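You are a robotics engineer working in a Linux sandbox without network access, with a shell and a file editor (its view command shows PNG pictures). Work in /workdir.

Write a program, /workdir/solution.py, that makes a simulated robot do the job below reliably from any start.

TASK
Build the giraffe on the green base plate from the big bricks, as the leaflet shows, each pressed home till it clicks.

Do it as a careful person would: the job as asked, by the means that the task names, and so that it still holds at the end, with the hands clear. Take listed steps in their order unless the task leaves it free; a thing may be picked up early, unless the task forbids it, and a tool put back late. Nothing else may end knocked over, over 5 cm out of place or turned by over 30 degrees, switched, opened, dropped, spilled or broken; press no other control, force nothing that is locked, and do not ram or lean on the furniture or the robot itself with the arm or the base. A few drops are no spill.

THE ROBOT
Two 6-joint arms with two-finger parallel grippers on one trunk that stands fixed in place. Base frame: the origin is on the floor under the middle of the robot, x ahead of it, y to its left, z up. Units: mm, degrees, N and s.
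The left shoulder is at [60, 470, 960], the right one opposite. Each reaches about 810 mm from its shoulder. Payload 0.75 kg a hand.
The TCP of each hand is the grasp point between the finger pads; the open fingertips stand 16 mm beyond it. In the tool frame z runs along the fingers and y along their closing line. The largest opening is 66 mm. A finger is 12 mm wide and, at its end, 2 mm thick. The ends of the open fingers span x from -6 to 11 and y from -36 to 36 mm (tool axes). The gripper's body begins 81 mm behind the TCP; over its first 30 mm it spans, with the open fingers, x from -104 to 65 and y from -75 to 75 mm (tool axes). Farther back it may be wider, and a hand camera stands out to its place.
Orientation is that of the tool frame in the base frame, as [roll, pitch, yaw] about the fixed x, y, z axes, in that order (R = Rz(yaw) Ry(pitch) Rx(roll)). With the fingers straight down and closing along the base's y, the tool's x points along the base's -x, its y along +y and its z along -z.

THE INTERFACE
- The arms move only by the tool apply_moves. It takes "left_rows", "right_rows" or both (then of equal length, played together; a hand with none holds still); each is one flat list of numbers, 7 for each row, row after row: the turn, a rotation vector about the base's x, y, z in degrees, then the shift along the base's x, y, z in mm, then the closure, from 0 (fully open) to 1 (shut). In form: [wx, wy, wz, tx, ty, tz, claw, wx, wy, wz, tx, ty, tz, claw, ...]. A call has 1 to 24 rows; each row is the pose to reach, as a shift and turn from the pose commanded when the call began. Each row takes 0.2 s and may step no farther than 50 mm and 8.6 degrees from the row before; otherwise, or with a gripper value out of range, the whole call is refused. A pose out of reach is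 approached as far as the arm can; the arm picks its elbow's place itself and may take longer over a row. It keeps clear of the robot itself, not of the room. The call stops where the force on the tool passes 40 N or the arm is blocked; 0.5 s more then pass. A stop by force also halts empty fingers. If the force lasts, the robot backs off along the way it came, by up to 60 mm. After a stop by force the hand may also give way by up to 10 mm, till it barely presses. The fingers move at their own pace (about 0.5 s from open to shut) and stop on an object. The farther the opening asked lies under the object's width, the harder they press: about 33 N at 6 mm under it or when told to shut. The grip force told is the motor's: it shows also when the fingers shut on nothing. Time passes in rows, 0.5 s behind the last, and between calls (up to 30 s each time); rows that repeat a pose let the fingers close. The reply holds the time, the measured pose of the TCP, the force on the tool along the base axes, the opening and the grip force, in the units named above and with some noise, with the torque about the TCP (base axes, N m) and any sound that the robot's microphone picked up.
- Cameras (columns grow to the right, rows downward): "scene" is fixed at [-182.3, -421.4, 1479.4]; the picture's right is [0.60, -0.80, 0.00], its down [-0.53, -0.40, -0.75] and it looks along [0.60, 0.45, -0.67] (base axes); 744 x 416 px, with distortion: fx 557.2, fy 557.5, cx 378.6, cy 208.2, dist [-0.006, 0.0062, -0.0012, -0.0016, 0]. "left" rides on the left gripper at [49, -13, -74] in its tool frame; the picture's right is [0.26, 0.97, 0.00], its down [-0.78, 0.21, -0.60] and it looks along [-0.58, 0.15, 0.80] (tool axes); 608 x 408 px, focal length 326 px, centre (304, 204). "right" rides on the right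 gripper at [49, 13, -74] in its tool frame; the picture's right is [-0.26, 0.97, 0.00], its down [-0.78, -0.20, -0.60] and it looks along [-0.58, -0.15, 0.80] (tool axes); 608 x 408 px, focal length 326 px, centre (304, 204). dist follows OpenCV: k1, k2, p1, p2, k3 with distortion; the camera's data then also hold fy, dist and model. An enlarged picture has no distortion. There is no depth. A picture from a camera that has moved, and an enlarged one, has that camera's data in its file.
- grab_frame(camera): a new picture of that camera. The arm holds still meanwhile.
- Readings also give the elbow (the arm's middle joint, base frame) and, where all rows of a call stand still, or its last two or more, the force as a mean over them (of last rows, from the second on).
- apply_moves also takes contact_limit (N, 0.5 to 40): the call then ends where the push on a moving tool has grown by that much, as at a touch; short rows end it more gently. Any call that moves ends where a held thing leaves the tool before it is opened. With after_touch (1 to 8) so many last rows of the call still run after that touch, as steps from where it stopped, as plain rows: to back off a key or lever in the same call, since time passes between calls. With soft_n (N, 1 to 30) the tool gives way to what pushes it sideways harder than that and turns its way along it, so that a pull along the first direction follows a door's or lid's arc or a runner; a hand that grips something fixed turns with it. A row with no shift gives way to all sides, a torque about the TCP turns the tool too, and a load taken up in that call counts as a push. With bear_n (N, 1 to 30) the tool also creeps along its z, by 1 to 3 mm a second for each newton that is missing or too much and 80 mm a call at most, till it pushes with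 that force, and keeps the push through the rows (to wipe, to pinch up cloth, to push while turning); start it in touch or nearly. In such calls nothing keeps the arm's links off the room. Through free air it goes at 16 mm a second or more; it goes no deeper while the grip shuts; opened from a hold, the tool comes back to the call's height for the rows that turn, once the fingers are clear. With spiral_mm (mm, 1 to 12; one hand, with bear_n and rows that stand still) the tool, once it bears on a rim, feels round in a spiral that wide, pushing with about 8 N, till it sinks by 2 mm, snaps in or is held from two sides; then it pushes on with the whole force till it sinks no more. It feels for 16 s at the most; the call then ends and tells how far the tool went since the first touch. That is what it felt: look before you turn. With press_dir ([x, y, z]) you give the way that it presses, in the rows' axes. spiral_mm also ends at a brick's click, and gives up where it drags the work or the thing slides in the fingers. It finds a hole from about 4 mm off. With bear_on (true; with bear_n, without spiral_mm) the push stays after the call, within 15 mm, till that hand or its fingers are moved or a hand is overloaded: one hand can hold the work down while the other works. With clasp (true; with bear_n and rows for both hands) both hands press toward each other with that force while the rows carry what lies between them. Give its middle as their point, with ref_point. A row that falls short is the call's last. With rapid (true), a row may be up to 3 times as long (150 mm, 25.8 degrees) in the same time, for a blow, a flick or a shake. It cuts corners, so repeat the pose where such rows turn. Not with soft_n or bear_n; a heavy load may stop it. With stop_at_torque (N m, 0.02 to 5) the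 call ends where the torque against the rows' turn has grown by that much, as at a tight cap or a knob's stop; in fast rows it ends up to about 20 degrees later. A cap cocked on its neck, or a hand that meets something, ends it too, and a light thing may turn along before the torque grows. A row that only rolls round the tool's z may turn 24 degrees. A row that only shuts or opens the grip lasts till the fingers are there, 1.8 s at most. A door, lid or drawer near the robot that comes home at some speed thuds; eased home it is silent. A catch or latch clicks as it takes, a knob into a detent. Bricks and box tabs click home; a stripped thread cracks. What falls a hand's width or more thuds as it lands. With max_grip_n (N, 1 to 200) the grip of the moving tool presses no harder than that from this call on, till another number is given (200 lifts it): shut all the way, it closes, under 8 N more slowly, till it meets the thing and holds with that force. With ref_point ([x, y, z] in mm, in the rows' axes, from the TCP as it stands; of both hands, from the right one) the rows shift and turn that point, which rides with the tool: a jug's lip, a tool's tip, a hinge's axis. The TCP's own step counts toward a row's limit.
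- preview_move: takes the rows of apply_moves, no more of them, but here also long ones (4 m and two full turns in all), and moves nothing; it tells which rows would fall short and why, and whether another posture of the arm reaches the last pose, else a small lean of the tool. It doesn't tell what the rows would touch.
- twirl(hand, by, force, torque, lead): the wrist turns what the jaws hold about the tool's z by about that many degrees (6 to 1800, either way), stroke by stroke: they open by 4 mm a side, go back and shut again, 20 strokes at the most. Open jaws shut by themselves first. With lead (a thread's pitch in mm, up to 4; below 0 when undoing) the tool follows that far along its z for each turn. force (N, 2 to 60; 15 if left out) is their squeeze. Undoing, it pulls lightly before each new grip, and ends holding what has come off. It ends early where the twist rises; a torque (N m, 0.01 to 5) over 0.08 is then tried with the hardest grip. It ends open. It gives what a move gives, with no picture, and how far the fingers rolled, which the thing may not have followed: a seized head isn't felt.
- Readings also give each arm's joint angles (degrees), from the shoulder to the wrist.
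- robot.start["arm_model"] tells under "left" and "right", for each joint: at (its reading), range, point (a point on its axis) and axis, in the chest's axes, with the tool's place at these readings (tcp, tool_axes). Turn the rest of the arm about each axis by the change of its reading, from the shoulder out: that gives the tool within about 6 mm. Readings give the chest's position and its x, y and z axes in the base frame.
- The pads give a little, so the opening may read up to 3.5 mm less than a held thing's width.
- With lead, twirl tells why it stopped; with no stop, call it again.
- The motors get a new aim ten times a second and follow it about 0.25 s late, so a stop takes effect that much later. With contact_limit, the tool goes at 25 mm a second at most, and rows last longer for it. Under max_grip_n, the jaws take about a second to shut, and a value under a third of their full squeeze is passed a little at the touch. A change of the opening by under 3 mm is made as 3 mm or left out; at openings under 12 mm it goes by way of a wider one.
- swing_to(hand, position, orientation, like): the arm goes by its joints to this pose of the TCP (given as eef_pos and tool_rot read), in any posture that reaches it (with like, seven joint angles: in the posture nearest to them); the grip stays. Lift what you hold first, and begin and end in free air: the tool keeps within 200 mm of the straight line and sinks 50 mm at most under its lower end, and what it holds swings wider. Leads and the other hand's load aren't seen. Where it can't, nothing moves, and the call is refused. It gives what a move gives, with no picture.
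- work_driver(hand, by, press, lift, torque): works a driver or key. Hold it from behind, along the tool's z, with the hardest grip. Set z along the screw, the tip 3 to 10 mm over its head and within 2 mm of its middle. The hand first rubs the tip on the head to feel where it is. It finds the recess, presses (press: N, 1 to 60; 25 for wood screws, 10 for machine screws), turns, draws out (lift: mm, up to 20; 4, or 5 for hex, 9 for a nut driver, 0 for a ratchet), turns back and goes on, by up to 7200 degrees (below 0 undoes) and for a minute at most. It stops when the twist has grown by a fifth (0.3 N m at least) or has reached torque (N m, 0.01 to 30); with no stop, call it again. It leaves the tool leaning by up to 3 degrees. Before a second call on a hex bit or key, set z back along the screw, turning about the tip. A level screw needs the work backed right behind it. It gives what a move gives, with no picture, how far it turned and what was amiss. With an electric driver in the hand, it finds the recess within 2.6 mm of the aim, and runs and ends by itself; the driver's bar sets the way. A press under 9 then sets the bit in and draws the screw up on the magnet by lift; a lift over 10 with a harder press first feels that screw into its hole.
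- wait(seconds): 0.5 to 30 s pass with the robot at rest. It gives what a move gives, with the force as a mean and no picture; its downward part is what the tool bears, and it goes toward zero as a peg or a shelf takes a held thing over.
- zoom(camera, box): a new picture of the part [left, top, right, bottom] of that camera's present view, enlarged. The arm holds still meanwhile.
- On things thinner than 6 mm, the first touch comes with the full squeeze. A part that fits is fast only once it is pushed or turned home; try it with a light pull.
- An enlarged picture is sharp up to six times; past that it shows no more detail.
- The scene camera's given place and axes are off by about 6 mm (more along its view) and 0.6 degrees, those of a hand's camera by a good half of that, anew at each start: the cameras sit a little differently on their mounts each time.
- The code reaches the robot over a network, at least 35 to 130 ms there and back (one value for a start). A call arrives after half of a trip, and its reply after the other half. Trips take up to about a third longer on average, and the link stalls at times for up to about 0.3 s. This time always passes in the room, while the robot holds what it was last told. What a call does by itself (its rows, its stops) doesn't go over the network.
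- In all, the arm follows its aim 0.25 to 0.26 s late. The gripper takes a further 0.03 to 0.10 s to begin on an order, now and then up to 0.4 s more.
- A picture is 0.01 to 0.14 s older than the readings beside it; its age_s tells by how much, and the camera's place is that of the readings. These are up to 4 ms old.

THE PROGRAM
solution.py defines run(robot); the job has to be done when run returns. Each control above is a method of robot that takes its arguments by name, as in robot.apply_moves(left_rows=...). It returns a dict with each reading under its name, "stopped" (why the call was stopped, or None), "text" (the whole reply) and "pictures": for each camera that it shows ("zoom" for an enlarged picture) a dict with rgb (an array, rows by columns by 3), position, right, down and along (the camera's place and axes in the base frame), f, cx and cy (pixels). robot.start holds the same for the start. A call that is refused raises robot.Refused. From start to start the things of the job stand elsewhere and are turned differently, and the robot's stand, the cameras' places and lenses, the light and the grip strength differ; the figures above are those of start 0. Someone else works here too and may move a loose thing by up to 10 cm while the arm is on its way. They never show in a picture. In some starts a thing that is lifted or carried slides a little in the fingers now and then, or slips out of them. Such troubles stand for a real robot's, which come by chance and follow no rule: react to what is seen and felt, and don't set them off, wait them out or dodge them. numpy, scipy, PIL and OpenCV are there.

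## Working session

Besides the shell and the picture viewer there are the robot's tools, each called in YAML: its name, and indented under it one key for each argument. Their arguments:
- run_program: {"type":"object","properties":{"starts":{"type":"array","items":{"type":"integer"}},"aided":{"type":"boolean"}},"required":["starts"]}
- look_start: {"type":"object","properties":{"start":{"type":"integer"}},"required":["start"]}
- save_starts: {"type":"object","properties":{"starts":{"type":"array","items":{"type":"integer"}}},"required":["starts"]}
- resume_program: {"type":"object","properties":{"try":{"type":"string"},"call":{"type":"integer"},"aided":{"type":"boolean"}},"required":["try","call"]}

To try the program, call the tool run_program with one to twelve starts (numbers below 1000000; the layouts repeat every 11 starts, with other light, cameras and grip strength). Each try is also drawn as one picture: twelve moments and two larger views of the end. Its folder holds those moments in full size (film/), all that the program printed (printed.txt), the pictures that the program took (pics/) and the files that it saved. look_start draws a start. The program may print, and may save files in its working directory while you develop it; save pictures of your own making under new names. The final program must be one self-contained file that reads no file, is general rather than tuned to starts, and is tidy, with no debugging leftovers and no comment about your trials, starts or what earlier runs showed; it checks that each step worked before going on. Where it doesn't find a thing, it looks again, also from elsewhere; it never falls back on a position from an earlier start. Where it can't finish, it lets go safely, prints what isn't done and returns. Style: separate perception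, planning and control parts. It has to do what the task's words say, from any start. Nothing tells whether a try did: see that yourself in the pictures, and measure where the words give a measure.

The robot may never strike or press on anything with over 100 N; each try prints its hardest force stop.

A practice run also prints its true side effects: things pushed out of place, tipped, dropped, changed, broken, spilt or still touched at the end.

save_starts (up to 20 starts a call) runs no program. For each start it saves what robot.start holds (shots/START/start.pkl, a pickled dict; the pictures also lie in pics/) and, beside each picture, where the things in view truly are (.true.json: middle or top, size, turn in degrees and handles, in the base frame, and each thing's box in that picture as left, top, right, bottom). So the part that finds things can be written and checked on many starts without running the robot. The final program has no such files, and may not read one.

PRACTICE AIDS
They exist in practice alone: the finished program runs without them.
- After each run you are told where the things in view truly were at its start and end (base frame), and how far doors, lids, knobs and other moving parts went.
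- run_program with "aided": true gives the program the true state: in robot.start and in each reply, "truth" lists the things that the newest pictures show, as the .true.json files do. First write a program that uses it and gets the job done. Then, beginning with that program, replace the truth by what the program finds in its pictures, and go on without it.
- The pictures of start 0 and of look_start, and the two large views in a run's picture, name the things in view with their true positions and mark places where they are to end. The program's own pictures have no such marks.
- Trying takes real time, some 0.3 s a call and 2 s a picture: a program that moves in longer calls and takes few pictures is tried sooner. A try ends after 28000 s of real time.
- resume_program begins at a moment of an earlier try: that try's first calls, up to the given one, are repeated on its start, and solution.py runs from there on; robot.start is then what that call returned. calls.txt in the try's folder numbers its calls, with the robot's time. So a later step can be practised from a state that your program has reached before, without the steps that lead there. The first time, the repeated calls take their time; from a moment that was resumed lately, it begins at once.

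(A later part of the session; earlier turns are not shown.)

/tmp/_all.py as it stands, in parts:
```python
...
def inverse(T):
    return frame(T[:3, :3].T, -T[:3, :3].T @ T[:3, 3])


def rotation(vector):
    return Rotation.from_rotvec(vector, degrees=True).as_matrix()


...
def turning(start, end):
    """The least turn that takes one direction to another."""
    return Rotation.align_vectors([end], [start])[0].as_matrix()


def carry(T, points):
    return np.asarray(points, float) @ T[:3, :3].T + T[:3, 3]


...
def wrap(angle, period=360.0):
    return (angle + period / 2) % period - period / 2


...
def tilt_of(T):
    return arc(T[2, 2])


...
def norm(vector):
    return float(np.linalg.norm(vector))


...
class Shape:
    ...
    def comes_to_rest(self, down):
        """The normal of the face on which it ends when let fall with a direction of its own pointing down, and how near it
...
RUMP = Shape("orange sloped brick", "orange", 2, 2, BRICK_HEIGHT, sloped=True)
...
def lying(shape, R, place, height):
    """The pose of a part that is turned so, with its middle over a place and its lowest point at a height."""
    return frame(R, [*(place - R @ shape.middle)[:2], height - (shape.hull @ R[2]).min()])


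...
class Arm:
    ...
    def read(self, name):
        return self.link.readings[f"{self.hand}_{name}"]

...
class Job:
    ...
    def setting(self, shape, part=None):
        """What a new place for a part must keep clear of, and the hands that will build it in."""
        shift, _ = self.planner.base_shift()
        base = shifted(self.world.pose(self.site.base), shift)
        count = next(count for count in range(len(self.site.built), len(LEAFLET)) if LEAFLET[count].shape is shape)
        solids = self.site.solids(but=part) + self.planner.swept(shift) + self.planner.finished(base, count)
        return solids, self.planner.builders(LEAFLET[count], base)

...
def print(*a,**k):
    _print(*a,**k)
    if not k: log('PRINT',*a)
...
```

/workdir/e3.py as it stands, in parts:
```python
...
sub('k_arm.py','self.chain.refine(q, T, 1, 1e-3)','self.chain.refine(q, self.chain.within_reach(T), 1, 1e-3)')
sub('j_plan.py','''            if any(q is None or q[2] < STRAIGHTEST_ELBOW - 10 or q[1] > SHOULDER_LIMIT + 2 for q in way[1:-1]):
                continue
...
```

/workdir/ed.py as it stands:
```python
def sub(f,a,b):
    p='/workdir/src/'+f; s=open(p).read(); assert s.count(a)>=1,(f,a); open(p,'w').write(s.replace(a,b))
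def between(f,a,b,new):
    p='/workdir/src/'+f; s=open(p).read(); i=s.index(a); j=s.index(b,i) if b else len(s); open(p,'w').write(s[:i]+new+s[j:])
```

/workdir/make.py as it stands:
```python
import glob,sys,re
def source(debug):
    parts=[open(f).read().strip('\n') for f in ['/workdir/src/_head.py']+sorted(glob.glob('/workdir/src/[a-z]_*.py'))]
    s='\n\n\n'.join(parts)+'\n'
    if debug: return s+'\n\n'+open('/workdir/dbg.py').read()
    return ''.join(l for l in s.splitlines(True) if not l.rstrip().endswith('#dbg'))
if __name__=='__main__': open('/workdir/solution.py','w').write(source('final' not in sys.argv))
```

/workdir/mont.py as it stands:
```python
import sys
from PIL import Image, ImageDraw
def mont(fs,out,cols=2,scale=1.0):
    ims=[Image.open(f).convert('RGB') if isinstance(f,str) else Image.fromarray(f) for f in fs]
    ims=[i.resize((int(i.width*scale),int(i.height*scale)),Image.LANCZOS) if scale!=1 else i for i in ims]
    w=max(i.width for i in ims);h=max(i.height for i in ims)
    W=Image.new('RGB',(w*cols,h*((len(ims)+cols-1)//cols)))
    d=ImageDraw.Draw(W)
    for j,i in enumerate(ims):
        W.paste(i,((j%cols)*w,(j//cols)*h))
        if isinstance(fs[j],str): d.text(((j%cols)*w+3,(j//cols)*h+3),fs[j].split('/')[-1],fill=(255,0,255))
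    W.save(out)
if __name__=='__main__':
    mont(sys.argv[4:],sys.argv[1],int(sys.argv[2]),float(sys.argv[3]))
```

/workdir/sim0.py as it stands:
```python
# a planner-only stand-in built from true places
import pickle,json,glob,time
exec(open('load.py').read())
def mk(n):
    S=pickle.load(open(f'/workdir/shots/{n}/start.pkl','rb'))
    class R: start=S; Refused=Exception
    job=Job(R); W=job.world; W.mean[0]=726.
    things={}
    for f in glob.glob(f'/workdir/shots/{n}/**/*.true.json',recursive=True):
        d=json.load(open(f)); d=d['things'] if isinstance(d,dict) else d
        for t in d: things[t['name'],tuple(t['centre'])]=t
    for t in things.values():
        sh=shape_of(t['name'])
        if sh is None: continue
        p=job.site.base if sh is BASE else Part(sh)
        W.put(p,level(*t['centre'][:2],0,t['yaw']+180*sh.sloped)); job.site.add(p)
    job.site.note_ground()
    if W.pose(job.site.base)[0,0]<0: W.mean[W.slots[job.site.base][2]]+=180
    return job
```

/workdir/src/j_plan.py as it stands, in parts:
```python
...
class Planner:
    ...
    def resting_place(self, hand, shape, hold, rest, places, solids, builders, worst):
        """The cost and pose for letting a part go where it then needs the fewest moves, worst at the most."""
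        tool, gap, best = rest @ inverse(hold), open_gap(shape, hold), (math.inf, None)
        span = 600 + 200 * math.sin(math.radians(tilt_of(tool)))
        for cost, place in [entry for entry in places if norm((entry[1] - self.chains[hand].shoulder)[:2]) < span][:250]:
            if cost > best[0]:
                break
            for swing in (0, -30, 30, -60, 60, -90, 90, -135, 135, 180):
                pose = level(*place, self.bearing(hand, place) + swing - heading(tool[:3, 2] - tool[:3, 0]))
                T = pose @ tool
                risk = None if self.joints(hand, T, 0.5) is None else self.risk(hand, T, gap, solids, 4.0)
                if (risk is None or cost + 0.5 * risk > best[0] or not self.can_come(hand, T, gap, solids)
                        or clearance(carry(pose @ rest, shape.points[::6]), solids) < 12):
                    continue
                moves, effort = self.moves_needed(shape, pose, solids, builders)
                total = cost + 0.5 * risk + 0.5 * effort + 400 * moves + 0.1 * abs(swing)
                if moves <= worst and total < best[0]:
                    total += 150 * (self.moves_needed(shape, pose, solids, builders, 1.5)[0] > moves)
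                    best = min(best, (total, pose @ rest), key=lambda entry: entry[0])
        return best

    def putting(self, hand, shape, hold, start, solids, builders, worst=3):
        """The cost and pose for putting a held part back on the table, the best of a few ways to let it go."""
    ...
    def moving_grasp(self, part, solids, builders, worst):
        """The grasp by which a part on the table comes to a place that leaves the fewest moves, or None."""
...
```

```bash
cd /workdir && for s in 39 52 53 33 35 37 40; do echo == $s; grep -E "INJECT|PICK orange sl|SET DOWN|Step|Not fin|FALLEN|RAKE" runs/026_start$s/out.txt | grep -A40 "INJECT drop orange sloped" | cut -c1-150 | head -42; done
```

```text
== 39
[262] PRINT INJECT drop orange sloped brick at [445.  26. 793.] of 16 32
[264] PRINT Step 6: held thing left the tool.
[274]   entered orange sloped brick 0.6 [445.62  42.19 -84.5 ] err [1.62 5.19] -0.5 FALLEN tilt 140 z 13
[274] PICK orange sloped brick right [445.62  42.19] cost 46 lean 10 FALLEN
[286] SET DOWN orange sloped brick [442.86  71.81  14.56] 44 lean 56
[302] PICK orange sloped brick left [441.33  74.19] cost 0 lean 0 
[310] PRINT INJECT drop orange sloped brick at [424. 112. 831.] of 71 162
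[312] PRINT Step 6: held thing left the tool.
[323] RAKE orange sloped brick left [419.04 120.47 764.9 ] [ 19.06 -23.17  -0.  ] lean 0
[333] PICK orange sloped brick left [434.32 105.34] cost 0 lean 0 
[341] PRINT INJECT drop orange sloped brick at [435. 103. 811.] of 16 157
[343] PRINT Step 6: held thing left the tool.
[353] RAKE orange sloped brick left [428.54 101.86 764.89] [  1.48 -29.96  -0.  ] lean 0
[364] RAKE orange sloped brick left [428.8   80.75 764.87] [-16.41 -25.12  -0.  ] lean 0
[374] PICK orange sloped brick left [417.26  58.88] cost 0 lean 0 
[430] SET DOWN yellow 2x2 brick [383.48   8.05   0.  ] 0 lean 1
[478] SET DOWN orange 2x2 brick [443.48  56.05   0.  ] 0 lean 24
== 52
[395] PRINT INJECT drop orange sloped brick at [565. 170. 792.] of 31 69
[397] PRINT Step 6: held thing left the tool.
[404] PICK orange sloped brick left [566.36 167.64] cost 15 lean 15 
[411] SET DOWN orange sloped brick [528.75 222.35   0.  ] 0 lean 14
[412] PRINT INJECT drop orange sloped brick at [551. 196. 794.] of 35 67
[414] PRINT Step 6: held thing left the tool.
[420] PICK orange sloped brick left [561.71 202.94] cost 0 lean 0 
[428] SET DOWN orange sloped brick [564.75 234.34   0.  ] 0 lean 0
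[429] PRINT INJECT drop orange sloped brick at [567. 210. 794.] of 9 28
[431] PRINT Step 6: held thing left the tool.
[437] PICK orange sloped brick left [562.42 214.11] cost 0 lean 0 
[444] SET DOWN orange sloped brick [540.75 246.32   0.  ] 0 lean 0
[451] PICK orange sloped brick left [540.58 246.64] cost 0 lean 0 
[512] SET DOWN yellow 2x2 brick [420.75  42.3    0.  ] 0 lean 15
[563] SET DOWN orange 2x2 brick [384.75   6.3    0.  ] 0 lean 1
[612] SET DOWN yellow 2x3 brick [408.75  30.3    0.  ] 0 lean 39
== 53
[275] PRINT INJECT drop orange sloped brick at [415. -81. 794.] of 19 124
[277] PRINT Step 6: held thing left the tool.
[287] PICK orange sloped brick right [406.26 -90.07] cost 0 lean 0 
[294] SET DOWN orange sloped brick [306.91 -13.75   0.  ] 0 lean 0
[295] PRINT INJECT drop orange sloped brick at [369. -57. 795.] of 47 126
[297] PRINT Step 6: held thing left the tool.
[306] PICK orange sloped brick right [355.27 -77.97] cost 0 lean 0 
[313] SET DOWN orange sloped brick [306.91 -37.75   0.  ] 0 lean 0
[314] PRINT INJECT drop orange sloped brick at [337. -62. 795.] of 22 63
[316] PRINT Step 6: held thing left the tool.
[326] PICK orange sloped brick left [320.05 -55.23] cost 0 lean 0 
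[390] SET DOWN yellow 2x2 brick [330.91  70.25   0.  ] 0 lean 24
[451] SET DOWN orange 2x2 brick [318.91 -25.75   0.  ] 0 lean 0
[493] SET DOWN yellow 2x3 brick [330.91 -25.75   0.  ] 0 lean 15
== 33
[292] PRINT INJECT drop orange sloped brick at [274. -49. 842.] of 97 169
[294] PRINT Step 6: held thing left the tool.
[305] PICK orange sloped brick left [261.8  -66.73] cost 0 lean 0 
[317] PRINT INJECT drop orange sloped brick at [264. -41. 841.] of 74 129
[319] PRINT Step 6: held thing left the tool.
[331]   entered orange sloped brick 0.4 [ 305.37 -130.63 -158.13] err [  4.37 -10.63] 0.9 FALLEN tilt 90 z 16
[331] PICK orange sloped brick right [ 305.37 -130.63] cost 10 lean -10 FALLEN
[338] SET DOWN orange sloped brick [ 284.64 -101.31    8.32] 32 lean 48
[352] PICK orange sloped brick right [279.08 -95.32] cost 0 lean 0 
[360] PRINT INJECT drop orange sloped brick at [281. -95. 821.] of 24 164
[362] PRINT Step 6: held thing left the tool.
[371] PICK orange sloped brick right [ 284.98 -120.54] cost 7 lean 0 
[433] SET DOWN yellow 2x2 brick [471.24 -86.16   0.  ] 0 lean 15
== 35
[318] PRINT INJECT drop orange sloped brick at [389. -35. 795.] of 52 106
[320] PRINT Step 6: held thing left the tool.
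[330] PICK orange sloped brick right [377.5  -56.53] cost 0 lean 0 
[337] SET DOWN orange sloped brick [359.77 -12.85   0.  ] 0 lean 1
[338] PRINT INJECT drop orange sloped brick at [371. -39. 797.] of 20 48
[340] PRINT Step 6: held thing left the tool.
[350] PICK orange sloped brick right [354.64 -46.41] cost 0 lean 0 
[358] SET DOWN orange sloped brick [380.98 -12.85   0.  ] 0 lean 0
[359] PRINT INJECT drop orange sloped brick at [373. -26. 798.] of 22 43
[361] PRINT Step 6: held thing left the tool.
[371] PICK orange sloped brick left [362.84 -23.11] cost 0 lean 0 
[437] SET DOWN yellow 2x2 brick [368.98  -0.85   0.  ] 0 lean 24
[480] SET DOWN orange 2x2 brick [368.98  -0.85   0.  ] 0 lean 0
[527] SET DOWN yellow 2x3 brick [368.98  -0.85   0.  ] 0 lean 32
== 37
[270] PRINT INJECT drop orange sloped brick at [416. -22. 793.] of 28 83
[272] PRINT Step 6: held thing left the tool.
[281] PICK orange sloped brick right [415.2  -23.24] cost 0 lean 0 
[288] SET DOWN orange sloped brick [354.9   22.56   0.  ] 0 lean 0
[289] PRINT INJECT drop orange sloped brick at [406. -12. 795.] of 11 75
[291] PRINT Step 6: held thing left the tool.
[300] PICK orange sloped brick right [404.85 -14.89] cost 0 lean 0 
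[308] SET DOWN orange sloped brick [330.9   34.56   0.  ] 0 lean 0
[309] PRINT INJECT drop orange sloped brick at [390.  -5. 793.] of 16 87
[311] PRINT Step 6: held thing left the tool.
[320] PICK orange sloped brick right [384.44 -28.08] cost 0 lean 0 
[328] SET DOWN orange sloped brick [342.9   -1.44   0.  ] 0 lean 0
[335] PICK orange sloped brick left [343.51  -3.09] cost 0 lean 0 
[410] SET DOWN yellow 2x2 brick [342.9   46.56   0.  ] 0 lean 40
[448] SET DOWN orange 2x2 brick [546.9  190.56   0.  ] 0 lean 24
== 40
[286] PRINT INJECT drop orange sloped brick at [385.  -5. 795.] of 67 173
[288] PRINT Step 6: held thing left the tool.
[298]   entered orange sloped brick 0.4 [424.6   -4.54 -26.58] err [-5.4   3.46] -0.6 FALLEN tilt 140 z 14
[301] RAKE orange sloped brick right [432.04  -5.71 771.4 ] [-18.46 -23.64  -0.  ] lean 15
[313]   entered orange sloped brick 0.4 [422.2   -8.04 -22.64] err [-6.8   3.96] 0.4 FALLEN tilt 140 z 16
[316] RAKE orange sloped brick right [432.49  -9.62 769.76] [-18.5  -23.62  -0.  ] lean 0
[328]   entered orange sloped brick 0.4 [422.67  -7.77 -22.42] err [-6.33  4.23] 0.6 FALLEN tilt 140 z 15
[331] RAKE orange sloped brick right [432.71  -9.68 769.77] [-18.51 -23.61  -0.  ] lean 0
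[341] PICK orange sloped brick left [404.89 -30.01] cost 10 lean 30 FALLEN
[353] SET DOWN orange sloped brick [391.69 151.65  18.78] 150 lean 0
[367]   entered orange sloped brick 0.4 [391.9  149.77 136.3 ] err [ 5.9  -4.23] 0.3 FALLEN tilt 139 z 14
[367] PICK orange sloped brick left [391.9  149.77] cost 1 lean 40 FALLEN
[374] SET DOWN orange sloped brick [380.9  162.49  15.99] 140 lean 0
[387]   entered orange sloped brick 0.4 [379.29 163.04 136.22] err [ 5.29 -3.96] 0.2 FALLEN tilt 139 z 15
[387] PICK orange sloped brick left [379.29 163.04] cost 1 lean 40 FALLEN
[395] SET DOWN orange sloped brick [381.02 174.57  15.94] 140 lean 0
[408]   entered orange sloped brick 0.4 [379.28 175.47 137.73] err [ 5.28 -3.53] 0.7 FALLEN tilt 139 z 15
[408] PICK orange sloped brick left [379.28 175.47] cost 1 lean 40 FALLEN
[416] SET DOWN orange sloped brick [381.18 186.74  15.94] 140 lean 0
[429]   entered orange sloped brick 0.1 [383.51 182.82 138.54] err [ 5.51 -3.18] 0.5 FALLEN tilt 139 z 14
[429] PICK orange sloped brick left [383.51 182.82] cost 1 lean 40 FALLEN
[436] SET DOWN orange sloped brick [393.36 198.96  15.91] 140 lean 0
[449]   entered orange sloped brick 0.2 [390.61 199.94 141.03] err [ 5.61 -3.06] 0.0 FALLEN tilt 139 z 15
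[449] PICK orange sloped brick left [390.61 199.94] cost 1 lean 40 FALLEN
[456] SET DOWN orange sloped brick [381.4  210.99  15.91] 140 lean 0
[477]   entered orange sloped brick 0.5 [382.06 210.59 140.88] err [ 7.06 -4.41] -0.1 FALLEN tilt 140 z 15
[477] PICK orange sloped brick left [382.06 210.59] cost 0 lean 40 FALLEN
[484] SET DOWN orange sloped brick [381.63 235.21  15.81] 140 lean 0
[498]   entered orange sloped brick 0.4 [379.88 235.11 143.97] err [ 5.88 -2.89] -0.0 FALLEN tilt 139 z 15
[498] PICK orange sloped brick left [379.88 235.11] cost 1 lean 40 FALLEN
[505] SET DOWN orange sloped brick [405.68 235.47  16.03] 140 lean 0
[518]   entered orange sloped brick 0.3 [403.96 235.91 146.08] err [ 5.96 -3.09] 0.1 FALLEN tilt 139 z 14
[518] PICK orange sloped brick left [403.96 235.91] cost 1 lean 40 FALLEN
[525] SET DOWN orange sloped brick [405.89 259.82  16.03] 140 lean 0
[538]   entered orange sloped brick 0.2 [402.09 260.96 149.01] err [ 6.09 -2.04] 0.0 FALLEN tilt 139 z 14
[538] PICK orange sloped brick left [402.09 260.96] cost 1 lean 40 FALLEN
[545] SET DOWN orange sloped brick [418.14 284.21  16.  ] 140 lean 0
[558]   entered orange sloped brick 0.2 [417.55 284.16 152.88] err [ 6.55 -1.84] -0.1 FALLEN tilt 139 z 14
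[558] PICK orange sloped brick left [417.55 284.16] cost 1 lean 40 FALLEN
[565] SET DOWN orange sloped brick [442.32 296.53  15.98] 140 lean 0
[578]   entered orange sloped brick 0.1 [442.52 296.41 155.53] err [ 7.52 -1.59] 0.5 FALLEN tilt 140 z 14
```

```bash
cd /workdir && python - <<'E'
from ed import *
sub('j_plan.py','''        """The cost and pose for letting a part go where it then needs the fewest moves, worst at the most."""
''','''        """The cost and pose for letting a part go where it then needs the fewest moves, worst at the most.
        One that cannot be made to stand yet is turned another way each time."""
''')
sub('j_plan.py','''        for cost, place in [entry for entry in places if norm((entry[1] - self.chains[hand].shoulder)[:2]) < span][:250]:
            if cost > best[0]:
                break
            for swing in (0, -30, 30, -60, 60, -90, 90, -135, 135, 180):
''','''        swings = np.array([0, -30, 30, -60, 60, -90, 90, -135, 135, 180])
        if shape.comes_to_rest(-rest[2, :3])[0][2] > -0.99:
            swings = wrap(swings[:3] + 80 * (1 + len(self.tried_places)))
        for cost, place in [entry for entry in places if norm((entry[1] - self.chains[hand].shoulder)[:2]) < span][:250]:
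            if cost > best[0]:
                break
            for swing in swings:
''')
E
python make.py; cat > t47.py <<'E'
exec(open('sim0.py').read())
import sys
for n in map(int,sys.argv[1:]):
    job=mk(n); W=job.world; site=job.site; P=job.planner
    part=[p for p in site.loose if p.shape is RUMP][0]
    p0=W.pose(part)[:3,3].copy()
    for yaw in (20,90,140,200,320):
        pose=lying(RUMP,rotation([0,0,yaw])@turning((-0.66,0,0.75),(0,0,-1)),p0,W.table)
        seq=[]; t=time.time(); P.tried_places=[]
        for k in range(5):
            part.fallen=pose; W.put(part,pose)
            g=P.moving_grasp(part,*job.setting(RUMP,part),2)
            if g is None: seq.append('none'); break
            T=pose@inverse(g.hold)
            c,put=P.putting(g.hand,RUMP,g.hold,pose[:3,3],*job.setting(RUMP,part))
            P.tried_places.append(put[:3,3])
            face,d=RUMP.comes_to_rest(-put[2,:3])
            seq.append(f"{g.hand[0]} {180-tilt_of(T):.0f}>{180-tilt_of(put@inverse(g.hold)):.0f} tilt {tilt_of(put):.0f}")
            if face[2]<-.9: break
            pose=lying(RUMP,turning(put[:3,:3]@face,(0,0,-1))@put[:3,:3],carry(put,RUMP.middle),W.table)
        print(n,yaw,round(time.time()-t),seq)
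E
(timeout 550 python -u t47.py 1 2 4 5 > /tmp/a.out 2>&1 &) ; timeout 550 python -u t47.py 6 7 8 10 > /tmp/b.out 2>&1; sleep 5; cat /tmp/a.out /tmp/b.out
```

```text
1 20 5 ['r 39>56 tilt 44']
1 90 6 ['r 49>40 tilt 50']
1 140 15 ['l 11>0 tilt 150', 'l 1>0 tilt 140', 'l 31>60 tilt 53']
1 200 14 ['r 11>0 tilt 150', 'l 31>60 tilt 53']
1 320 4 ['l 29>60 tilt 53']
2 20 10 ['r 39>53 tilt 51']
2 90 10 ['r 39>53 tilt 51']
2 140 11 ['r 29>64 tilt 46']
2 200 7 ['r 19>64 tilt 56']
2 320 9 ['l 39>56 tilt 44']
4 20 11 ['r 29>60 tilt 53']
4 90 11 ['r 39>53 tilt 51']
4 140 7 ['r 19>67 tilt 55']
4 200 13 ['r 1>0 tilt 140', 'l 51>40 tilt 50']
4 320 10 ['l 39>60 tilt 43']
5 20 5 ['r 29>60 tilt 53']
5 90 6 ['r 19>67 tilt 55']
5 140 5 ['r 19>67 tilt 55']
5 200 6 ['r 1>0 tilt 140', 'r 21>67 tilt 55']
5 320 6 ['r 49>46 tilt 50']
6 20 14 ['l 39>56 tilt 44']
6 90 10 ['r 39>56 tilt 44']
6 140 27 ['l 11>0 tilt 150', 'l 1>0 tilt 140', 'l 31>56 tilt 54']
6 200 26 ['l 11>0 tilt 150', 'l 1>0 tilt 140', 'l 31>56 tilt 54']
6 320 10 ['l 29>56 tilt 54']
7 20 3 ['r 19>67 tilt 55']
7 90 3 ['r 19>67 tilt 55']
7 140 3 ['r 29>56 tilt 54']
7 200 5 ['r 1>16 tilt 156', 'r 41>53 tilt 51']
7 320 3 ['l 29>60 tilt 53']
8 20 5 ['l 49>40 tilt 50']
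8 90 10 ['l 31>0 tilt 170', 'l 31>56 tilt 54']
8 140 10 ['l 21>0 tilt 160', 'l 1>0 tilt 140', 'l 31>56 tilt 54']
8 200 9 ['l 21>0 tilt 160', 'l 31>56 tilt 54']
8 320 7 ['l 19>8 tilt 128', 'l 31>56 tilt 54']
10 20 3 ['r 29>60 tilt 53']
10 90 4 ['r 39>56 tilt 44']
10 140 3 ['r 29>60 tilt 53']
10 200 23 ['r 1>0 tilt 140', 'l 1>0 tilt 140', 'l 21>67 tilt 55']
10 320 4 ['l 39>56 tilt 44']
```

```bash
cd /workdir && grep -n -B14 -A12 "not where" runs/026_start33/out.txt | cut -c1-170; grep -l "not where" runs/02[0-6]*/out.txt
```

```text
166-[121]   tracked brown 2x2 brick False 0.27 0.3 [435.62 -40.37  66.26] err [6.62 7.63] 1.3
167-[121] examine brown [442. -53.] [('x2 brick', 0.74, 1.0), ('x2 plate', 0.74, 0.48)]
168-[121]   offset? 4 [0.64 0.65 0.67] 0.0
169-[121]   entered brown 2x2 brick 0.5 [437.96 -56.61  64.16] err [ 8.96 -8.61] -0.8 
170-[121]   route right 0.0
171-[123]   offset? 4 [0.7  0.71 0.72] 0.0
172-[123]   tracked brown 2x2 brick True 0.75 0.2 [438.17 -56.68  64.21] err [ 9.17 -8.68] -0.8
173-[126]   grasp miss [ 0.6   1.41 -0.24  0.06 -0.06  0.11]
174-[127]   gap 30.3 32.9
175-[129]   in hand 0.84 [ 4.88 -0.4  23.88] moved [-0.51 -0.4  -0.16 -0.04 -0.21  0.07]
176-[129] SEAT brown 2x2 brick right 90.0
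177-[129]   route right 0.0
178-[131]   in hand 0.67 [ 4.86 -0.26 23.94] moved [-0.03  0.14  0.06 -0.44  0.07 -0.11]
179-[131]   base fit 0.4953254469737622
180:[131] PRINT Step 2: the base plate is not where it was.
181-[134] SEARCH ['green base plate'] right [297.95  10.76 727.88]
182-[134]   route right 150.0
183-[137]   tracked yellow 2x2 brick False 0.48 0.2 [297.95 115.89 -31.28] err [4.95 4.89] 0.7
184-[138]   tracked yellow 2x3 brick False 0.26 0.2 [425.1   37.76  13.41] err [6.1  6.76] 0.4
185-[139]   tracked yellow 2x2 brick False 0.25 0.2 [518.47 -36.16   8.32] err [6.47 8.84] 0.3
186-[140]   tracked orange sloped brick False 0.14 0.2 [293.8  -98.08 112.6 ] err [7.8  4.92] 0.6
187-[140] gone yellow 2x2 brick [518.47 -36.16]
188-[141] examine green [310.  -1.] [('se plate', 0.72, 1.02)]
189-[141]   offset? 46 [0.03 0.12 0.2 ] 0.0
190-[141]   entered green base plate 0.4 [301.18  -2.22 -10.37] err [11.18 -7.22] -1.4 
191-[142] examine yellow [428.  20.] [('x3 brick', 0.89, 1.16), ('x2 brick', 0.85, 1.11), ('x6 brick', 0.5, -inf)]
192-[142]   offset? 6 [0.84 0.85 0.88] 0.0
--
270-[198]   off [ 0.04 -0.14  3.64  0.5  -0.52 -0.18]
271-[199]    push 6 [259.     9.74 757.26] [0.6, -1.9, 7.6] 2
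272-[200]   in hand 0.69 [ 4.58 -0.33 22.63] moved [ 0.07 -0.11 -0.31  0.2  -0.27  0.08]
273-[200]   offset? 18 [0.43 0.56 0.7 ] 0.0
274-[200]   base 0.70 s 0.1 [290.77   4.55  -9.29]
275-[200]   off [-0.05 -0.27  3.61  0.31 -0.75 -0.26]
276-[200]   CAUGHT after 1
277-[201]    push 5 [258.92  10.59 754.97] [2.1, -3.2, 11.4] 2
278-[202]    push 10 [259.01  10.57 754.87] [1.3, -2.7, 17.3] 2
279-[203]    push 15 [258.96  10.58 754.75] [1.1, -1.1, 20.0] 2
280-[204]    !! None ['heard: click']
281-[204]    push 20 [259.06  10.68 754.64] [0.6, -0.5, 23.9] 3
282-[208]   route left 0.0
283-[210]   base fit 0.3818167598358652
284:[210] PRINT Step 3: the base plate is not where it was.
285-[213] SEARCH ['green base plate'] left [290.77   4.55 728.48]
286-[213]   route left 0.0
287-[216]   offset? 3 [0.78 0.82 0.84] 0.0
288-[216]   tracked brown 2x2 plate True 0.86 0.3 [252.72 266.38  -9.48] err [-0.28  1.38] -0.5
289-[217]   offset? 2 [0.83 0.87] 0.0
290-[217]   tracked orange 2x2 brick True 0.89 0.5 [410.81 153.02  24.56] err [-0.19  1.02] -0.4
291-[218]   offset? 4 [0.83 0.85 0.86] 0.0
292-[218]   tracked orange 2x2 brick True 0.89 0.6 [ 311.76 -169.57  -21.16] err [-0.24  0.43] -0.2
293-[219]   offset? 2 [0.87 0.87] 0.0
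294-[219]   tracked orange sloped brick True 0.89 0.3 [ 285.19 -102.25  111.68] err [-0.81  0.75] -0.3
295-[220]   offset? 6 [0.84 0.85 0.86] 0.0
296-[220]   tracked yellow 2x3 brick True 0.9 0.6 [418.69  31.24  12.63] err [-0.31  0.24] -0.4
runs/020_start32/out.txt
runs/024_start36/out.txt
runs/024_start38/out.txt
runs/025_start36/out.txt
runs/025_start46/out.txt
runs/026_start33/out.txt
```

```bash
cd /workdir && sed -n 1,166p runs/026_start33/out.txt | grep -v "offset?\|route" | cut -c1-150 | head -130; python mont.py /tmp/m.png 2 1 runs/026_start33/v/0131.jpg runs/026_start33/v/0210.jpg
```

```text
[14] mount left 4 [ 51.02 -15.93 -78.16]
[17] examine yellow [364. 201.] [('x6 brick', 0.9, 1.16), ('x2 brick', 0.09, -inf), ('x3 brick', 0.11, -inf)]
[17]   entered yellow 2x6 brick 0.5 [504.42 265.56  76.93] err [-1.58  9.56] 0.9 
[18] examine yellow [298. 115.] [('x2 brick', 0.9, 1.14), ('x6 brick', 0.68, 0.84), ('x3 brick', 0.34, -inf)]
[18]   entered yellow 2x2 brick 0.8 [295.29 117.69 -31.02] err [2.29 6.69] 1.0 
[19] examine orange [422. 162.] [('x2 brick', 0.9, 1.18), ('ed brick', 0.7, 0.97)]
[19]   entered orange 2x2 brick 0.2 [412.31 161.55  25.55] err [1.31 9.55] 0.6 
[20] examine brown [301. 312.] [('x2 brick', 0.18, -inf)]
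[21] examine brown [255. 284.] [('x2 plate', 0.84, 1.11), ('x2 brick', 0.75, 0.82)]
[21]   entered brown 2x2 plate 0.5 [252.5  271.5   -8.12] err [-0.5  6.5] 0.9 
[22] examine brown [420. 284.] [('x2 brick', 0.83, 1.11), ('x2 plate', 0.73, 0.69)]
[22]   entered brown 2x2 brick 0.3 [408.54 276.93  37.59] err [-0.46  9.93] 1.6 
[25]   tracked yellow 2x6 brick True 0.86 0.2 [507.97 264.58  76.53] err [1.97 8.58] 0.5
[26]   tracked orange 2x2 brick True 0.88 0.5 [414.33 159.22  25.44] err [3.33 7.22] 0.4
[27]   tracked brown 2x2 brick True 0.82 0.3 [410.65 274.66  37.19] err [1.65 7.66] 1.2
[28] examine yellow [414.  46.] [('x3 brick', 0.88, 1.14), ('x2 brick', 0.16, -inf), ('x6 brick', 0.37, -inf)]
[28]   entered yellow 2x3 brick 0.5 [424.46  37.84  13.67] err [5.46 6.84] 0.7 
[29] examine orange [663. 170.] [('x2 brick', 0.21, -inf), ('ed brick', 0.24, -inf)]
[29] examine brown [337. 238.] [('x2 brick', 0.07, -inf), ('x2 plate', 0.0, -inf)]
[30] examine brown [452. -66.] [('x2 brick', 0.81, 1.07), ('x2 plate', 0.7, 0.62)]
[30]   entered brown 2x2 brick 0.5 [435.15 -40.12  66.17] err [6.15 7.88] 1.2 
[33]   tracked yellow 2x6 brick True 0.86 0.3 [508.88 264.16  76.59] err [2.88 8.16] 0.6
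[34]   tracked brown 2x2 brick True 0.83 0.4 [410.91 274.6   37.28] err [1.91 7.6 ] 1.3
[35] examine yellow [526. -48.] [('x2 brick', 0.87, 1.14), ('x6 brick', 0.62, -inf), ('x3 brick', 0.57, -inf)]
[35]   entered yellow 2x2 brick 0.3 [518.58 -36.56  98.7 ] err [6.58 8.44] 0.7 
[35] examine brown [434. 253.] [('x2 brick', 0.0, -inf), ('x2 plate', 0.0, -inf)]
[36] examine brown [747. 263.] [('x2 plate', 0.14, -inf)]
[39]   tracked yellow 2x6 brick True 0.85 0.1 [508.93 264.02  76.53] err [2.93 8.02] 0.5
[40] examine green [655. -25.] [('se plate', 0.13, -inf)]
[41] examine orange [632.  21.] [('ed brick', 0.26, -inf)]
[42] examine brown [481. 357.] [('x2 brick', 0.12, -inf), ('x2 plate', 0.04, -inf)]
[43] examine brown [638. -40.] [('x2 plate', 0.2, -inf)]
[52] mount right 4 [ 53.52  11.84 -76.13]
[55]   tracked yellow 2x2 brick False 0.09 0.1 [518.36 -36.59  98.67] err [6.36 8.41] 0.7
[55] gone yellow 2x2 brick [518.36 -36.59]
[56] examine yellow [527. -60.] [('x2 brick', 0.86, 1.11), ('x6 brick', 0.64, 0.82), ('x3 brick', 0.61, -inf)]
[56]   entered yellow 2x2 brick 0.3 [518.47 -72.07   3.25] err [  6.47 -27.07] -4.7 
[57] examine yellow [ 506. -230.] [('x2 brick', 0.89, 1.14), ('x3 brick', 0.6, -inf)]
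[57]   entered yellow 2x2 brick 0.3 [ 486.83 -222.3    49.55] err [ -4.17 -24.3 ] -4.5 
[58] examine orange [ 293. -110.] [('ed brick', 0.83, 1.09), ('x2 brick', 0.55, -inf)]
[58]   entered orange sloped brick 0.6 [ 292.19 -110.87  107.03] err [ 6.19 -7.87] -5.0 
[59] examine orange [ 320. -184.] [('x2 brick', 0.82, 1.08), ('ed brick', 0.66, 0.93)]
[59]   entered orange 2x2 brick 0.3 [ 313.47 -179.6   -25.78] err [ 1.47 -9.6 ] -4.8 
[62]   tracked yellow 2x3 brick False 0.22 0.3 [424.56  37.57  13.63] err [5.56 6.57] 0.6
[63]   tracked brown 2x2 brick False 0.13 0.3 [435.21 -40.53  66.13] err [6.21 7.47] 1.1
[64]   tracked yellow 2x2 brick True 0.84 0.7 [518.08 -56.4    6.67] err [  6.08 -11.4 ] -1.3
[65]   tracked yellow 2x2 brick True 0.87 0.3 [ 495.12 -208.63   53.1 ] err [  4.12 -10.63] -0.9
[66] examine yellow [422.  15.] [('x3 brick', 0.89, 1.15), ('x2 brick', 0.16, -inf), ('x6 brick', 0.55, -inf)]
[66]   entered yellow 2x3 brick 0.3 [427.05  21.07  11.33] err [ 8.05 -9.93] -1.7 
[67] examine brown [451. -47.] [('x2 brick', 0.76, 1.01), ('x2 plate', 0.65, 0.55)]
[67]   entered brown 2x2 brick 0.2 [435.09 -58.03 -25.98] err [  6.09 -10.03] -1.0 
[70]   tracked yellow 2x2 brick True 0.85 0.4 [518.58 -55.43   6.77] err [  6.58 -10.43] -1.2
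[71]   tracked yellow 2x2 brick True 0.87 0.1 [ 495.9 -208.1   53.2] err [  4.9 -10.1] -0.8
[74] examine orange [631.  36.] [('ed brick', 0.18, -inf)]
[75] examine brown [632.  -7.] [('x2 plate', 0.24, -inf)]
[75] SEARCH ['green base plate'] left [329.9  23.5   0. ]
[79]   tracked yellow 2x2 brick True 0.84 0.4 [297.24 115.98 -31.31] err [4.24 4.98] 0.7
[80]   tracked brown 2x2 plate True 0.84 0.3 [254.89 270.13  -8.55] err [1.89 5.13] 0.5
[81]   tracked orange 2x2 brick True 0.89 0.4 [414.66 159.19  25.45] err [3.66 7.19] 0.5
[82]   tracked orange sloped brick False 0.28 0.4 [ 292.17 -109.58  110.65] err [ 6.17 -6.58] -1.4
[83]   tracked orange 2x2 brick False 0.25 0.4 [ 317.59 -177.29  -22.08] err [ 5.59 -7.29] -1.1
[84]   tracked yellow 2x3 brick False 0.3 0.4 [427.46  21.81  11.45] err [ 8.46 -9.19] -1.5
[85]   tracked brown 2x2 brick False 0.35 0.4 [435.58 -57.08 -25.84] err [ 6.58 -9.08] -0.8
[86]   tracked yellow 2x2 brick False 0.25 0.4 [518.77 -55.2    6.76] err [  6.77 -10.2 ] -1.2
[87] examine green [298.   9.] [('se plate', 0.78, 1.05)]
[87]   entered green base plate 0.8 [297.74   9.07  -8.29] err [6.74 5.07] 0.7 
[88] examine yellow [423.  37.] [('x3 brick', 0.9, 1.18), ('x2 brick', 0.83, 1.06)]
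[88]   entered yellow 2x3 brick 0.3 [424.8   37.91  13.45] err [5.8  6.91] 0.5 
[89] examine yellow [537. -39.] [('x2 brick', 0.9, 1.15), ('x3 brick', 0.63, 0.82)]
[89]   entered yellow 2x2 brick 0.4 [518.24 -35.92   8.37] err [6.24 9.08] 0.4 
[90] examine orange [ 329. -177.] [('x2 brick', 0.88, 1.15), ('ed brick', 0.64, 0.91)]
[90]   entered orange 2x2 brick 0.4 [ 321.24 -164.86  -20.11] err [9.24 5.14] 0.9 
[91] examine orange [ 300. -104.] [('ed brick', 0.89, 1.15), ('x2 brick', 0.41, -inf)]
[91]   entered orange sloped brick 0.3 [293.59 -98.   112.64] err [7.59 5.  ] 0.6 
[92] examine brown [451. -42.] [('x2 brick', 0.85, 1.1), ('x2 plate', 0.73, 0.66)]
[92]   entered brown 2x2 brick 0.4 [435.4  -40.18  66.3 ] err [6.4  7.82] 1.3 
[92] table 728.3122918571419 [('left', array([ 0.19,  0.45, -0.38, -3.18, -0.22, -0.  ])), ('right', array([-0.17,  0.27, -0.17, -2.31, -0.36, -4.15])
[92] PICK brown 2x2 brick left [411.33 274.68] cost 0 lean 0 
[94]   tracked brown 2x2 brick True 0.85 0.3 [411.97 274.17  37.37] err [2.97 7.17] 1.4
[97]   grasp miss [-0.2  -0.69 -1.02 -0.04  0.03  0.07]
[98]   gap 30.3 33.2
[100]   in hand 0.85 [ 2.27  0.04 23.09] moved [-0.72  0.06 -0.3  -0.21 -0.23 -0.2 ]
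[100] SEAT brown 2x2 brick left 270.0
[103]   in hand 0.66 [ 2.4  -0.07 22.92] moved [ 0.13 -0.11 -0.17  0.31  0.41 -0.09]
[103]   base 0.73 s 0.3 [298.74   9.68  -8.33]
[103]   off [-0.36 -2.82 22.66 -0.47  0.61 -0.17]
[104]    at [ 1.49 -1.4   2.39 -0.05 -0.06 -0.  ] landing [ 1.06 -0.45]
[105]    at [ 2.09 -3.07  1.28 -0.45 -0.22 -0.01] landing [ 1.86 -2.56]
[106]    at [ 1.12 -0.14 -0.09  0.27  0.08  0.21] landing [ 1.12 -0.14]
[107]    at [-0.99  0.82 -0.76  0.5   0.66  0.11] landing [-0.99  0.82]
[108]    landed [-0.89  0.92 -1.46  0.51  0.66  0.11] [-1.4, 0.5, 6.7]
[109]   in hand 0.60 [ 2.16 -0.07 22.93] moved [-0.24 -0.01  0.01 -0.04 -0.17 -0.17]
[109]   base 0.74 s 0.3 [298.14  10.52  -8.28]
[109]   off [ 0.18 -0.12  3.13 -0.65  0.27  0.22]
[109]   CAUGHT after 1
[110]    push 5 [266.38  14.99 737.15] [-1.1, 2.3, 11.7] 0
[111]    push 10 [266.16  15.47 734.66] [-2.2, 2.2, 13.7] 0
[112]    push 15 [266.18  15.47 734.66] [-0.6, -1.8, 17.3] 0
[113]    !! None ['heard: click']
[113]    push 20 [266.18  15.56 734.35] [-1.7, 1.5, 22.3] 1
[114]    push 24 [266.28  15.56 734.26] [0.9, -2.5, 27.1] 1
[118]   base 0.73 s 0.3 [297.95  10.76  -8.37]
[118]   inspect 0.69 [ 0.03 -0.    0.13] 0.27
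[118] BUILT brown 2x2 brick 1
[118] PICK brown 2x2 brick right [435.62 -40.37] cost 0 lean 0 
[121]   tracked brown 2x2 brick False 0.27 0.3 [435.62 -40.37  66.26] err [6.62 7.63] 1.3
```

View /tmp/m.png

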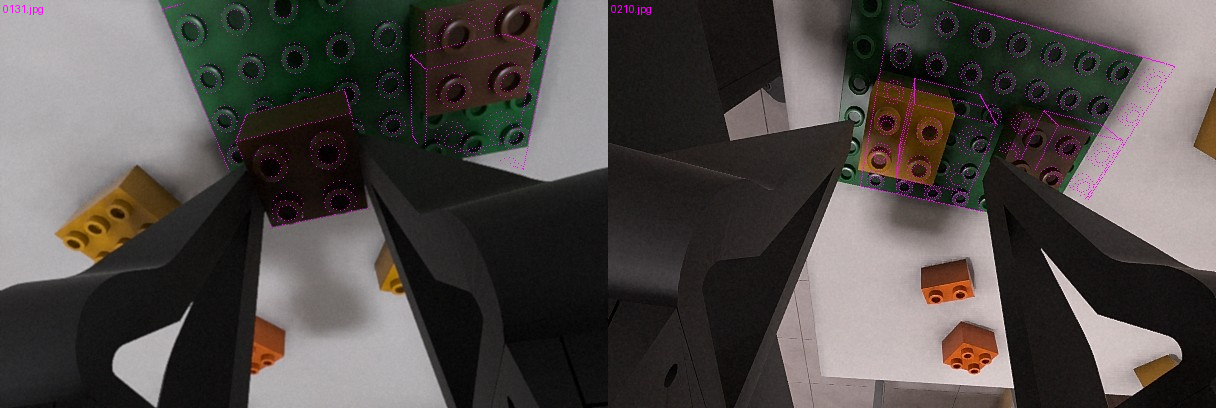

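```bash
cd /workdir && cat src/g_map.py src/h_eye.py; sed -n 296,312p runs/026_start33/out.txt | cut -c1-150
```

```text
# ---------------------------------------------------------------- perception: the map

TABLE_GUESS = 750.0
JOINT_DOUBT = np.array([1.0, 1.0, 1.5, 3.0, 3.0, 4.0])
JOINT_DRIFT = np.array([0.04, 0.04, 0.05, 0.1, 0.1, 0.1])
MOUNT_DOUBT = np.array([0.7, 0.7, 1.0, 0.3, 0.3, 0.3])


class Map:
    """A Kalman filter over the table's height, the arms' reading errors and the places of the parts."""

    def __init__(self, chains, mounts):
        self.chains, self.mounts = chains, dict(mounts)
        self.mean, self.spread, self.slots = np.zeros(0), np.zeros((0, 0)), {}
        self.reset("table", [TABLE_GUESS], [40.0])
        for hand in chains:
            self.reset(hand, np.zeros(12), np.concatenate([JOINT_DOUBT, MOUNT_DOUBT]))

    def reset(self, key, values, doubts):
        """Set some entries anew, free of all the others."""
        if key not in self.slots:
            self.slots[key] = len(self.mean) + np.arange(len(values))
            self.mean, self.spread = np.pad(self.mean, (0, len(values))), np.pad(self.spread, (0, len(values)))
        slot = self.slots[key]
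        self.spread[slot, :] = self.spread[:, slot] = 0
        self.mean[slot], self.spread[slot, slot] = values, np.square(doubts)

    def loosen(self, key, doubts):
        slot = self.slots[key][:len(doubts)]
        self.spread[slot, slot] += np.square(doubts)

    def put(self, part, pose, doubts=(40.0, 40.0, 30.0)):
        self.reset(part, [pose[0, 3], pose[1, 3], heading(pose[:, 0])], doubts)

    @property
    def table(self):
        return self.mean[0]

    @property
    def table_doubt(self):
        return math.sqrt(self.spread[0, 0])

    def offsets(self, hand):
        """What has to be added to the joints' readings."""
        return self.mean[self.slots[hand][:6]]

    def mount(self, hand):
        return nudge(self.mounts[hand], self.mean[self.slots[hand][6:]])

    def camera(self, hand, joints):
        return self.chains[hand].forward(joints + self.offsets(hand)) @ self.mount(hand)

    def pose(self, part):
        x, y, yaw = self.mean[self.slots[part]]
        return level(x, y, self.table, yaw) if part.fallen is None else part.fallen

    def weigh(self, hand, joints, part, fit):
        """What a part's pose as fitted in a hand camera's picture would change, and how surprising it is."""
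        slot = np.concatenate([self.slots["table"], self.slots[hand], self.slots[part]])

        def predict(x):
            camera = self.chains[hand].forward(joints + x[1:7]) @ nudge(self.mounts[hand], x[7:13])
            return inverse(camera) @ level(x[13], x[14], x[0], x[15])

        turn = heading((inverse(predict(self.mean[slot])) @ fit.pose)[:, 0])
        seen = fit.pose @ level(0, 0, 0, wrap(turn, part.period) - turn)
        noise = 6 * np.linalg.inv(fit.information) + np.diag(np.repeat([0.4, 0.15], 3) ** 2)
        change = np.zeros(len(self.mean))
        for _ in range(2):
            x = (self.mean + change)[slot]
            expected = predict(x)
            jacobian = np.zeros((6, len(self.mean)))
            jacobian[:, slot] = np.array([difference(predict(x + 0.1 * e), expected) for e in np.eye(16)]).T / 0.1
            miss = difference(seen, expected) + jacobian @ change
            total = jacobian @ self.spread @ jacobian.T + noise
            surprise = math.sqrt(miss @ np.linalg.solve(total, miss) / 6)
            total += noise * max(0.0, surprise ** 2 / 2 - 1)
            gain = np.linalg.solve(total, jacobian @ self.spread).T
            change = gain @ miss
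        self.miss = miss  #dbg
        return surprise, change, gain @ total @ gain.T

    def observe(self, hand, joints, part, fit, limit):
        """Take in a fitted pose unless it is more surprising than the limit."""
        surprise, change, certainty = self.weigh(hand, joints, part, fit)
        self.surprise = surprise  #dbg
        if surprise < limit:
            self.mean, self.spread = self.mean + change, self.spread - certainty
        return surprise < limit

# ---------------------------------------------------------------- perception: the hand cameras and the site

GOOD_FIT = 0.62
SHARP_SCALE = 1.7


class Part:
    """One loose thing; the base plate's model also holds what is built on it.
    One that does not stand upright on the table has its whole pose in `fallen`."""

    def __init__(self, shape, fallen=None):
        self.shape, self.model, self.period, self.fallen = shape, model_of(shape), shape.period, fallen


class Load:
    """A part in a hand, with its pose in the tool's frame and the pose where it was taken up."""

    def __init__(self, hand, shape, hold, origin):
        self.hand, self.shape, self.hold, self.origin = hand, shape, hold, origin
        self.measured, self.tries = False, 0


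class Site:
    """What is known of the parts: those on the table (the last seen last), those built and the one in a hand."""

    def __init__(self, world):
        self.world, self.base = world, Part(BASE)
        self.parts, self.built, self.load = [], (), None
        self.footprints, self.last_loss = np.zeros((0, 2)), None

    @property
    def loose(self):
        return [part for part in self.parts if part is not self.base]

    def missing(self):
        """How many parts of each shape are still to be found."""
        wanted = collections.Counter([BASE] + [step.shape for step in LEAFLET[len(self.built):]])
        wanted.subtract([part.shape for part in self.parts] + ([self.load.shape] if self.load else []))
        return wanted

    def solids_of(self, part):
        return [(shape, self.world.pose(part) @ T) for shape, T in part.model.parts]

    def solids(self, but=None):
        return [solid for part in self.parts if part is not but for solid in self.solids_of(part)]

    def add(self, part):
        """Take a part for true, and drop older sightings that cannot be true as well."""
        place = self.world.pose(part)[:3, 3]
        self.parts = [other for other in self.parts if other is not part and (
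            BASE in (part.shape, other.shape) or norm(self.world.pose(other)[:3, 3] - place) > 26)] + [part]
        if self.missing()[part.shape] < 0:
            self.forget(next(other for other in self.parts if other.shape is part.shape))

    def forget(self, part):
        self.parts = [other for other in self.parts if other is not part]
        self.last_loss = self.world.pose(part)[:3, 3]

    def set_built(self, count):
        self.built = LEAFLET[:count]
        self.base.model = Model([(BASE, np.eye(4))] + [(done.shape, done.slot) for done in self.built])
        self.base.period = 360.0 if count else BASE.period

    def beyond(self, points):
        """How far the farthest of some points lies outside the known ground."""
        return float(outside(self.footprints, points[:, :2]).max()) if len(self.footprints) else 1000.0

    def note_ground(self):
        """Where parts stand there is table, and between them nothing else stands."""
        for part in self.parts:
            self.footprints = np.vstack([self.footprints, carry(self.world.pose(part), part.shape.foot)[:, :2]])
        if len(self.footprints):
            self.footprints = cv2.convexHull(self.footprints.astype(np.float32))[:, 0].astype(float)


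class Shot:
    """A hand camera's picture with the joints' readings that belong to it."""

    def __init__(self, picture, hand, joints, gap, world):
        self.view, self.hand, self.joints, self.world = View(picture), hand, joints, world
        self.view.blocked = finger_mask(self.view, world.mount(hand), gap)

    @property
    def camera(self):
        return self.world.camera(self.hand, self.joints)

    def masks(self):
        return colour_masks(self.view)

    def cover(self, solids):
        """The pixels that some solids, posed in the camera's frame, take up."""
        mask = np.zeros_like(self.view.blocked)
        for shape, T in solids:
            points = carry(T, shape.hull)
            if points[:, 2].min() > 10:
                mask |= fill(self.view, silhouette(self.view, points))
        return mask

    def in_camera(self, solids):
        back = inverse(self.camera)
        return [(shape, back @ T) for shape, T in solids]


class Eye:
    """Takes pictures with one hand's camera."""

    def __init__(self, arm, world):
        self.arm, self.world = arm, world
        self.lens = View(arm.link.robot.start["pictures"][arm.hand])

    def shot(self, points=None):
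        """A picture; enlarged about some points of the camera's frame if they are given."""
        arm, size = self.arm, np.array([self.lens.width, self.lens.height])
        share = 1.0
        if points is not None:
            pixels = self.lens.project(points).clip(0, size)
            share = max(((pixels.max(0) - pixels.min(0) + 40) / size).max(), 0.25)
        if share > 0.9:
            picture = arm.link.call("grab_frame", camera=arm.hand)["pictures"][arm.hand]
        else:
            corner = ((pixels.max(0) + pixels.min(0) - share * size) / 2).clip(0, size * (1 - share))
            box = [int(value) for value in (*corner, *(corner + share * size))]
            picture = arm.link.call("zoom", camera=arm.hand, box=box)["pictures"]["zoom"]
        return Shot(picture, arm.hand, arm.joints, arm.read("finger_gap"), self.world)

[220]   tracked yellow 2x3 brick True 0.9 0.6 [418.69  31.24  12.63] err [-0.31  0.24] -0.4
[221]   offset? 4 [0.87 0.88 0.88] 0.0
[221]   tracked yellow 2x2 brick True 0.91 0.6 [511.25 -43.91  97.64] err [-0.75  1.09] -0.4
[222] examine green [279.  13.] [('se plate', 0.75, 1.06)]
[222]   offset? 40 [0.53 0.55 0.57] 0.0
[222]   entered green base plate 0.5 [278.21  13.02  -8.2 ] err [0.21 1.02] -0.2 
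[223] examine yellow [249.  19.] [('x2 brick', 0.85, -2.82), ('x3 brick', 0.57, -inf)]
[224] examine brown [325.  12.] [('x2 brick', 0.77, 0.89), ('x2 plate', 0.69, -0.19)]
[224]   offset? 4 [0.67 0.67 0.73] 6.8
[224]   entered brown 2x2 brick 1.8 [312.24   9.34  81.85] err [2.24 2.34] -0.2 
[224]   route left 0.0
[226]   offset? 41 [0.57 0.59 0.6 ] 0.0
[226]   base 0.77 s 0.2 [278.39  12.76  -8.23]
[226]   inspect 0.84 [-0.11 -0.02  0.63] 0.8
[226] BUILT yellow 2x2 brick 1
[226] PICK yellow 2x2 brick right [ 491.72 -197.66] cost 0 lean 0 
[226]   route left 0.0
```

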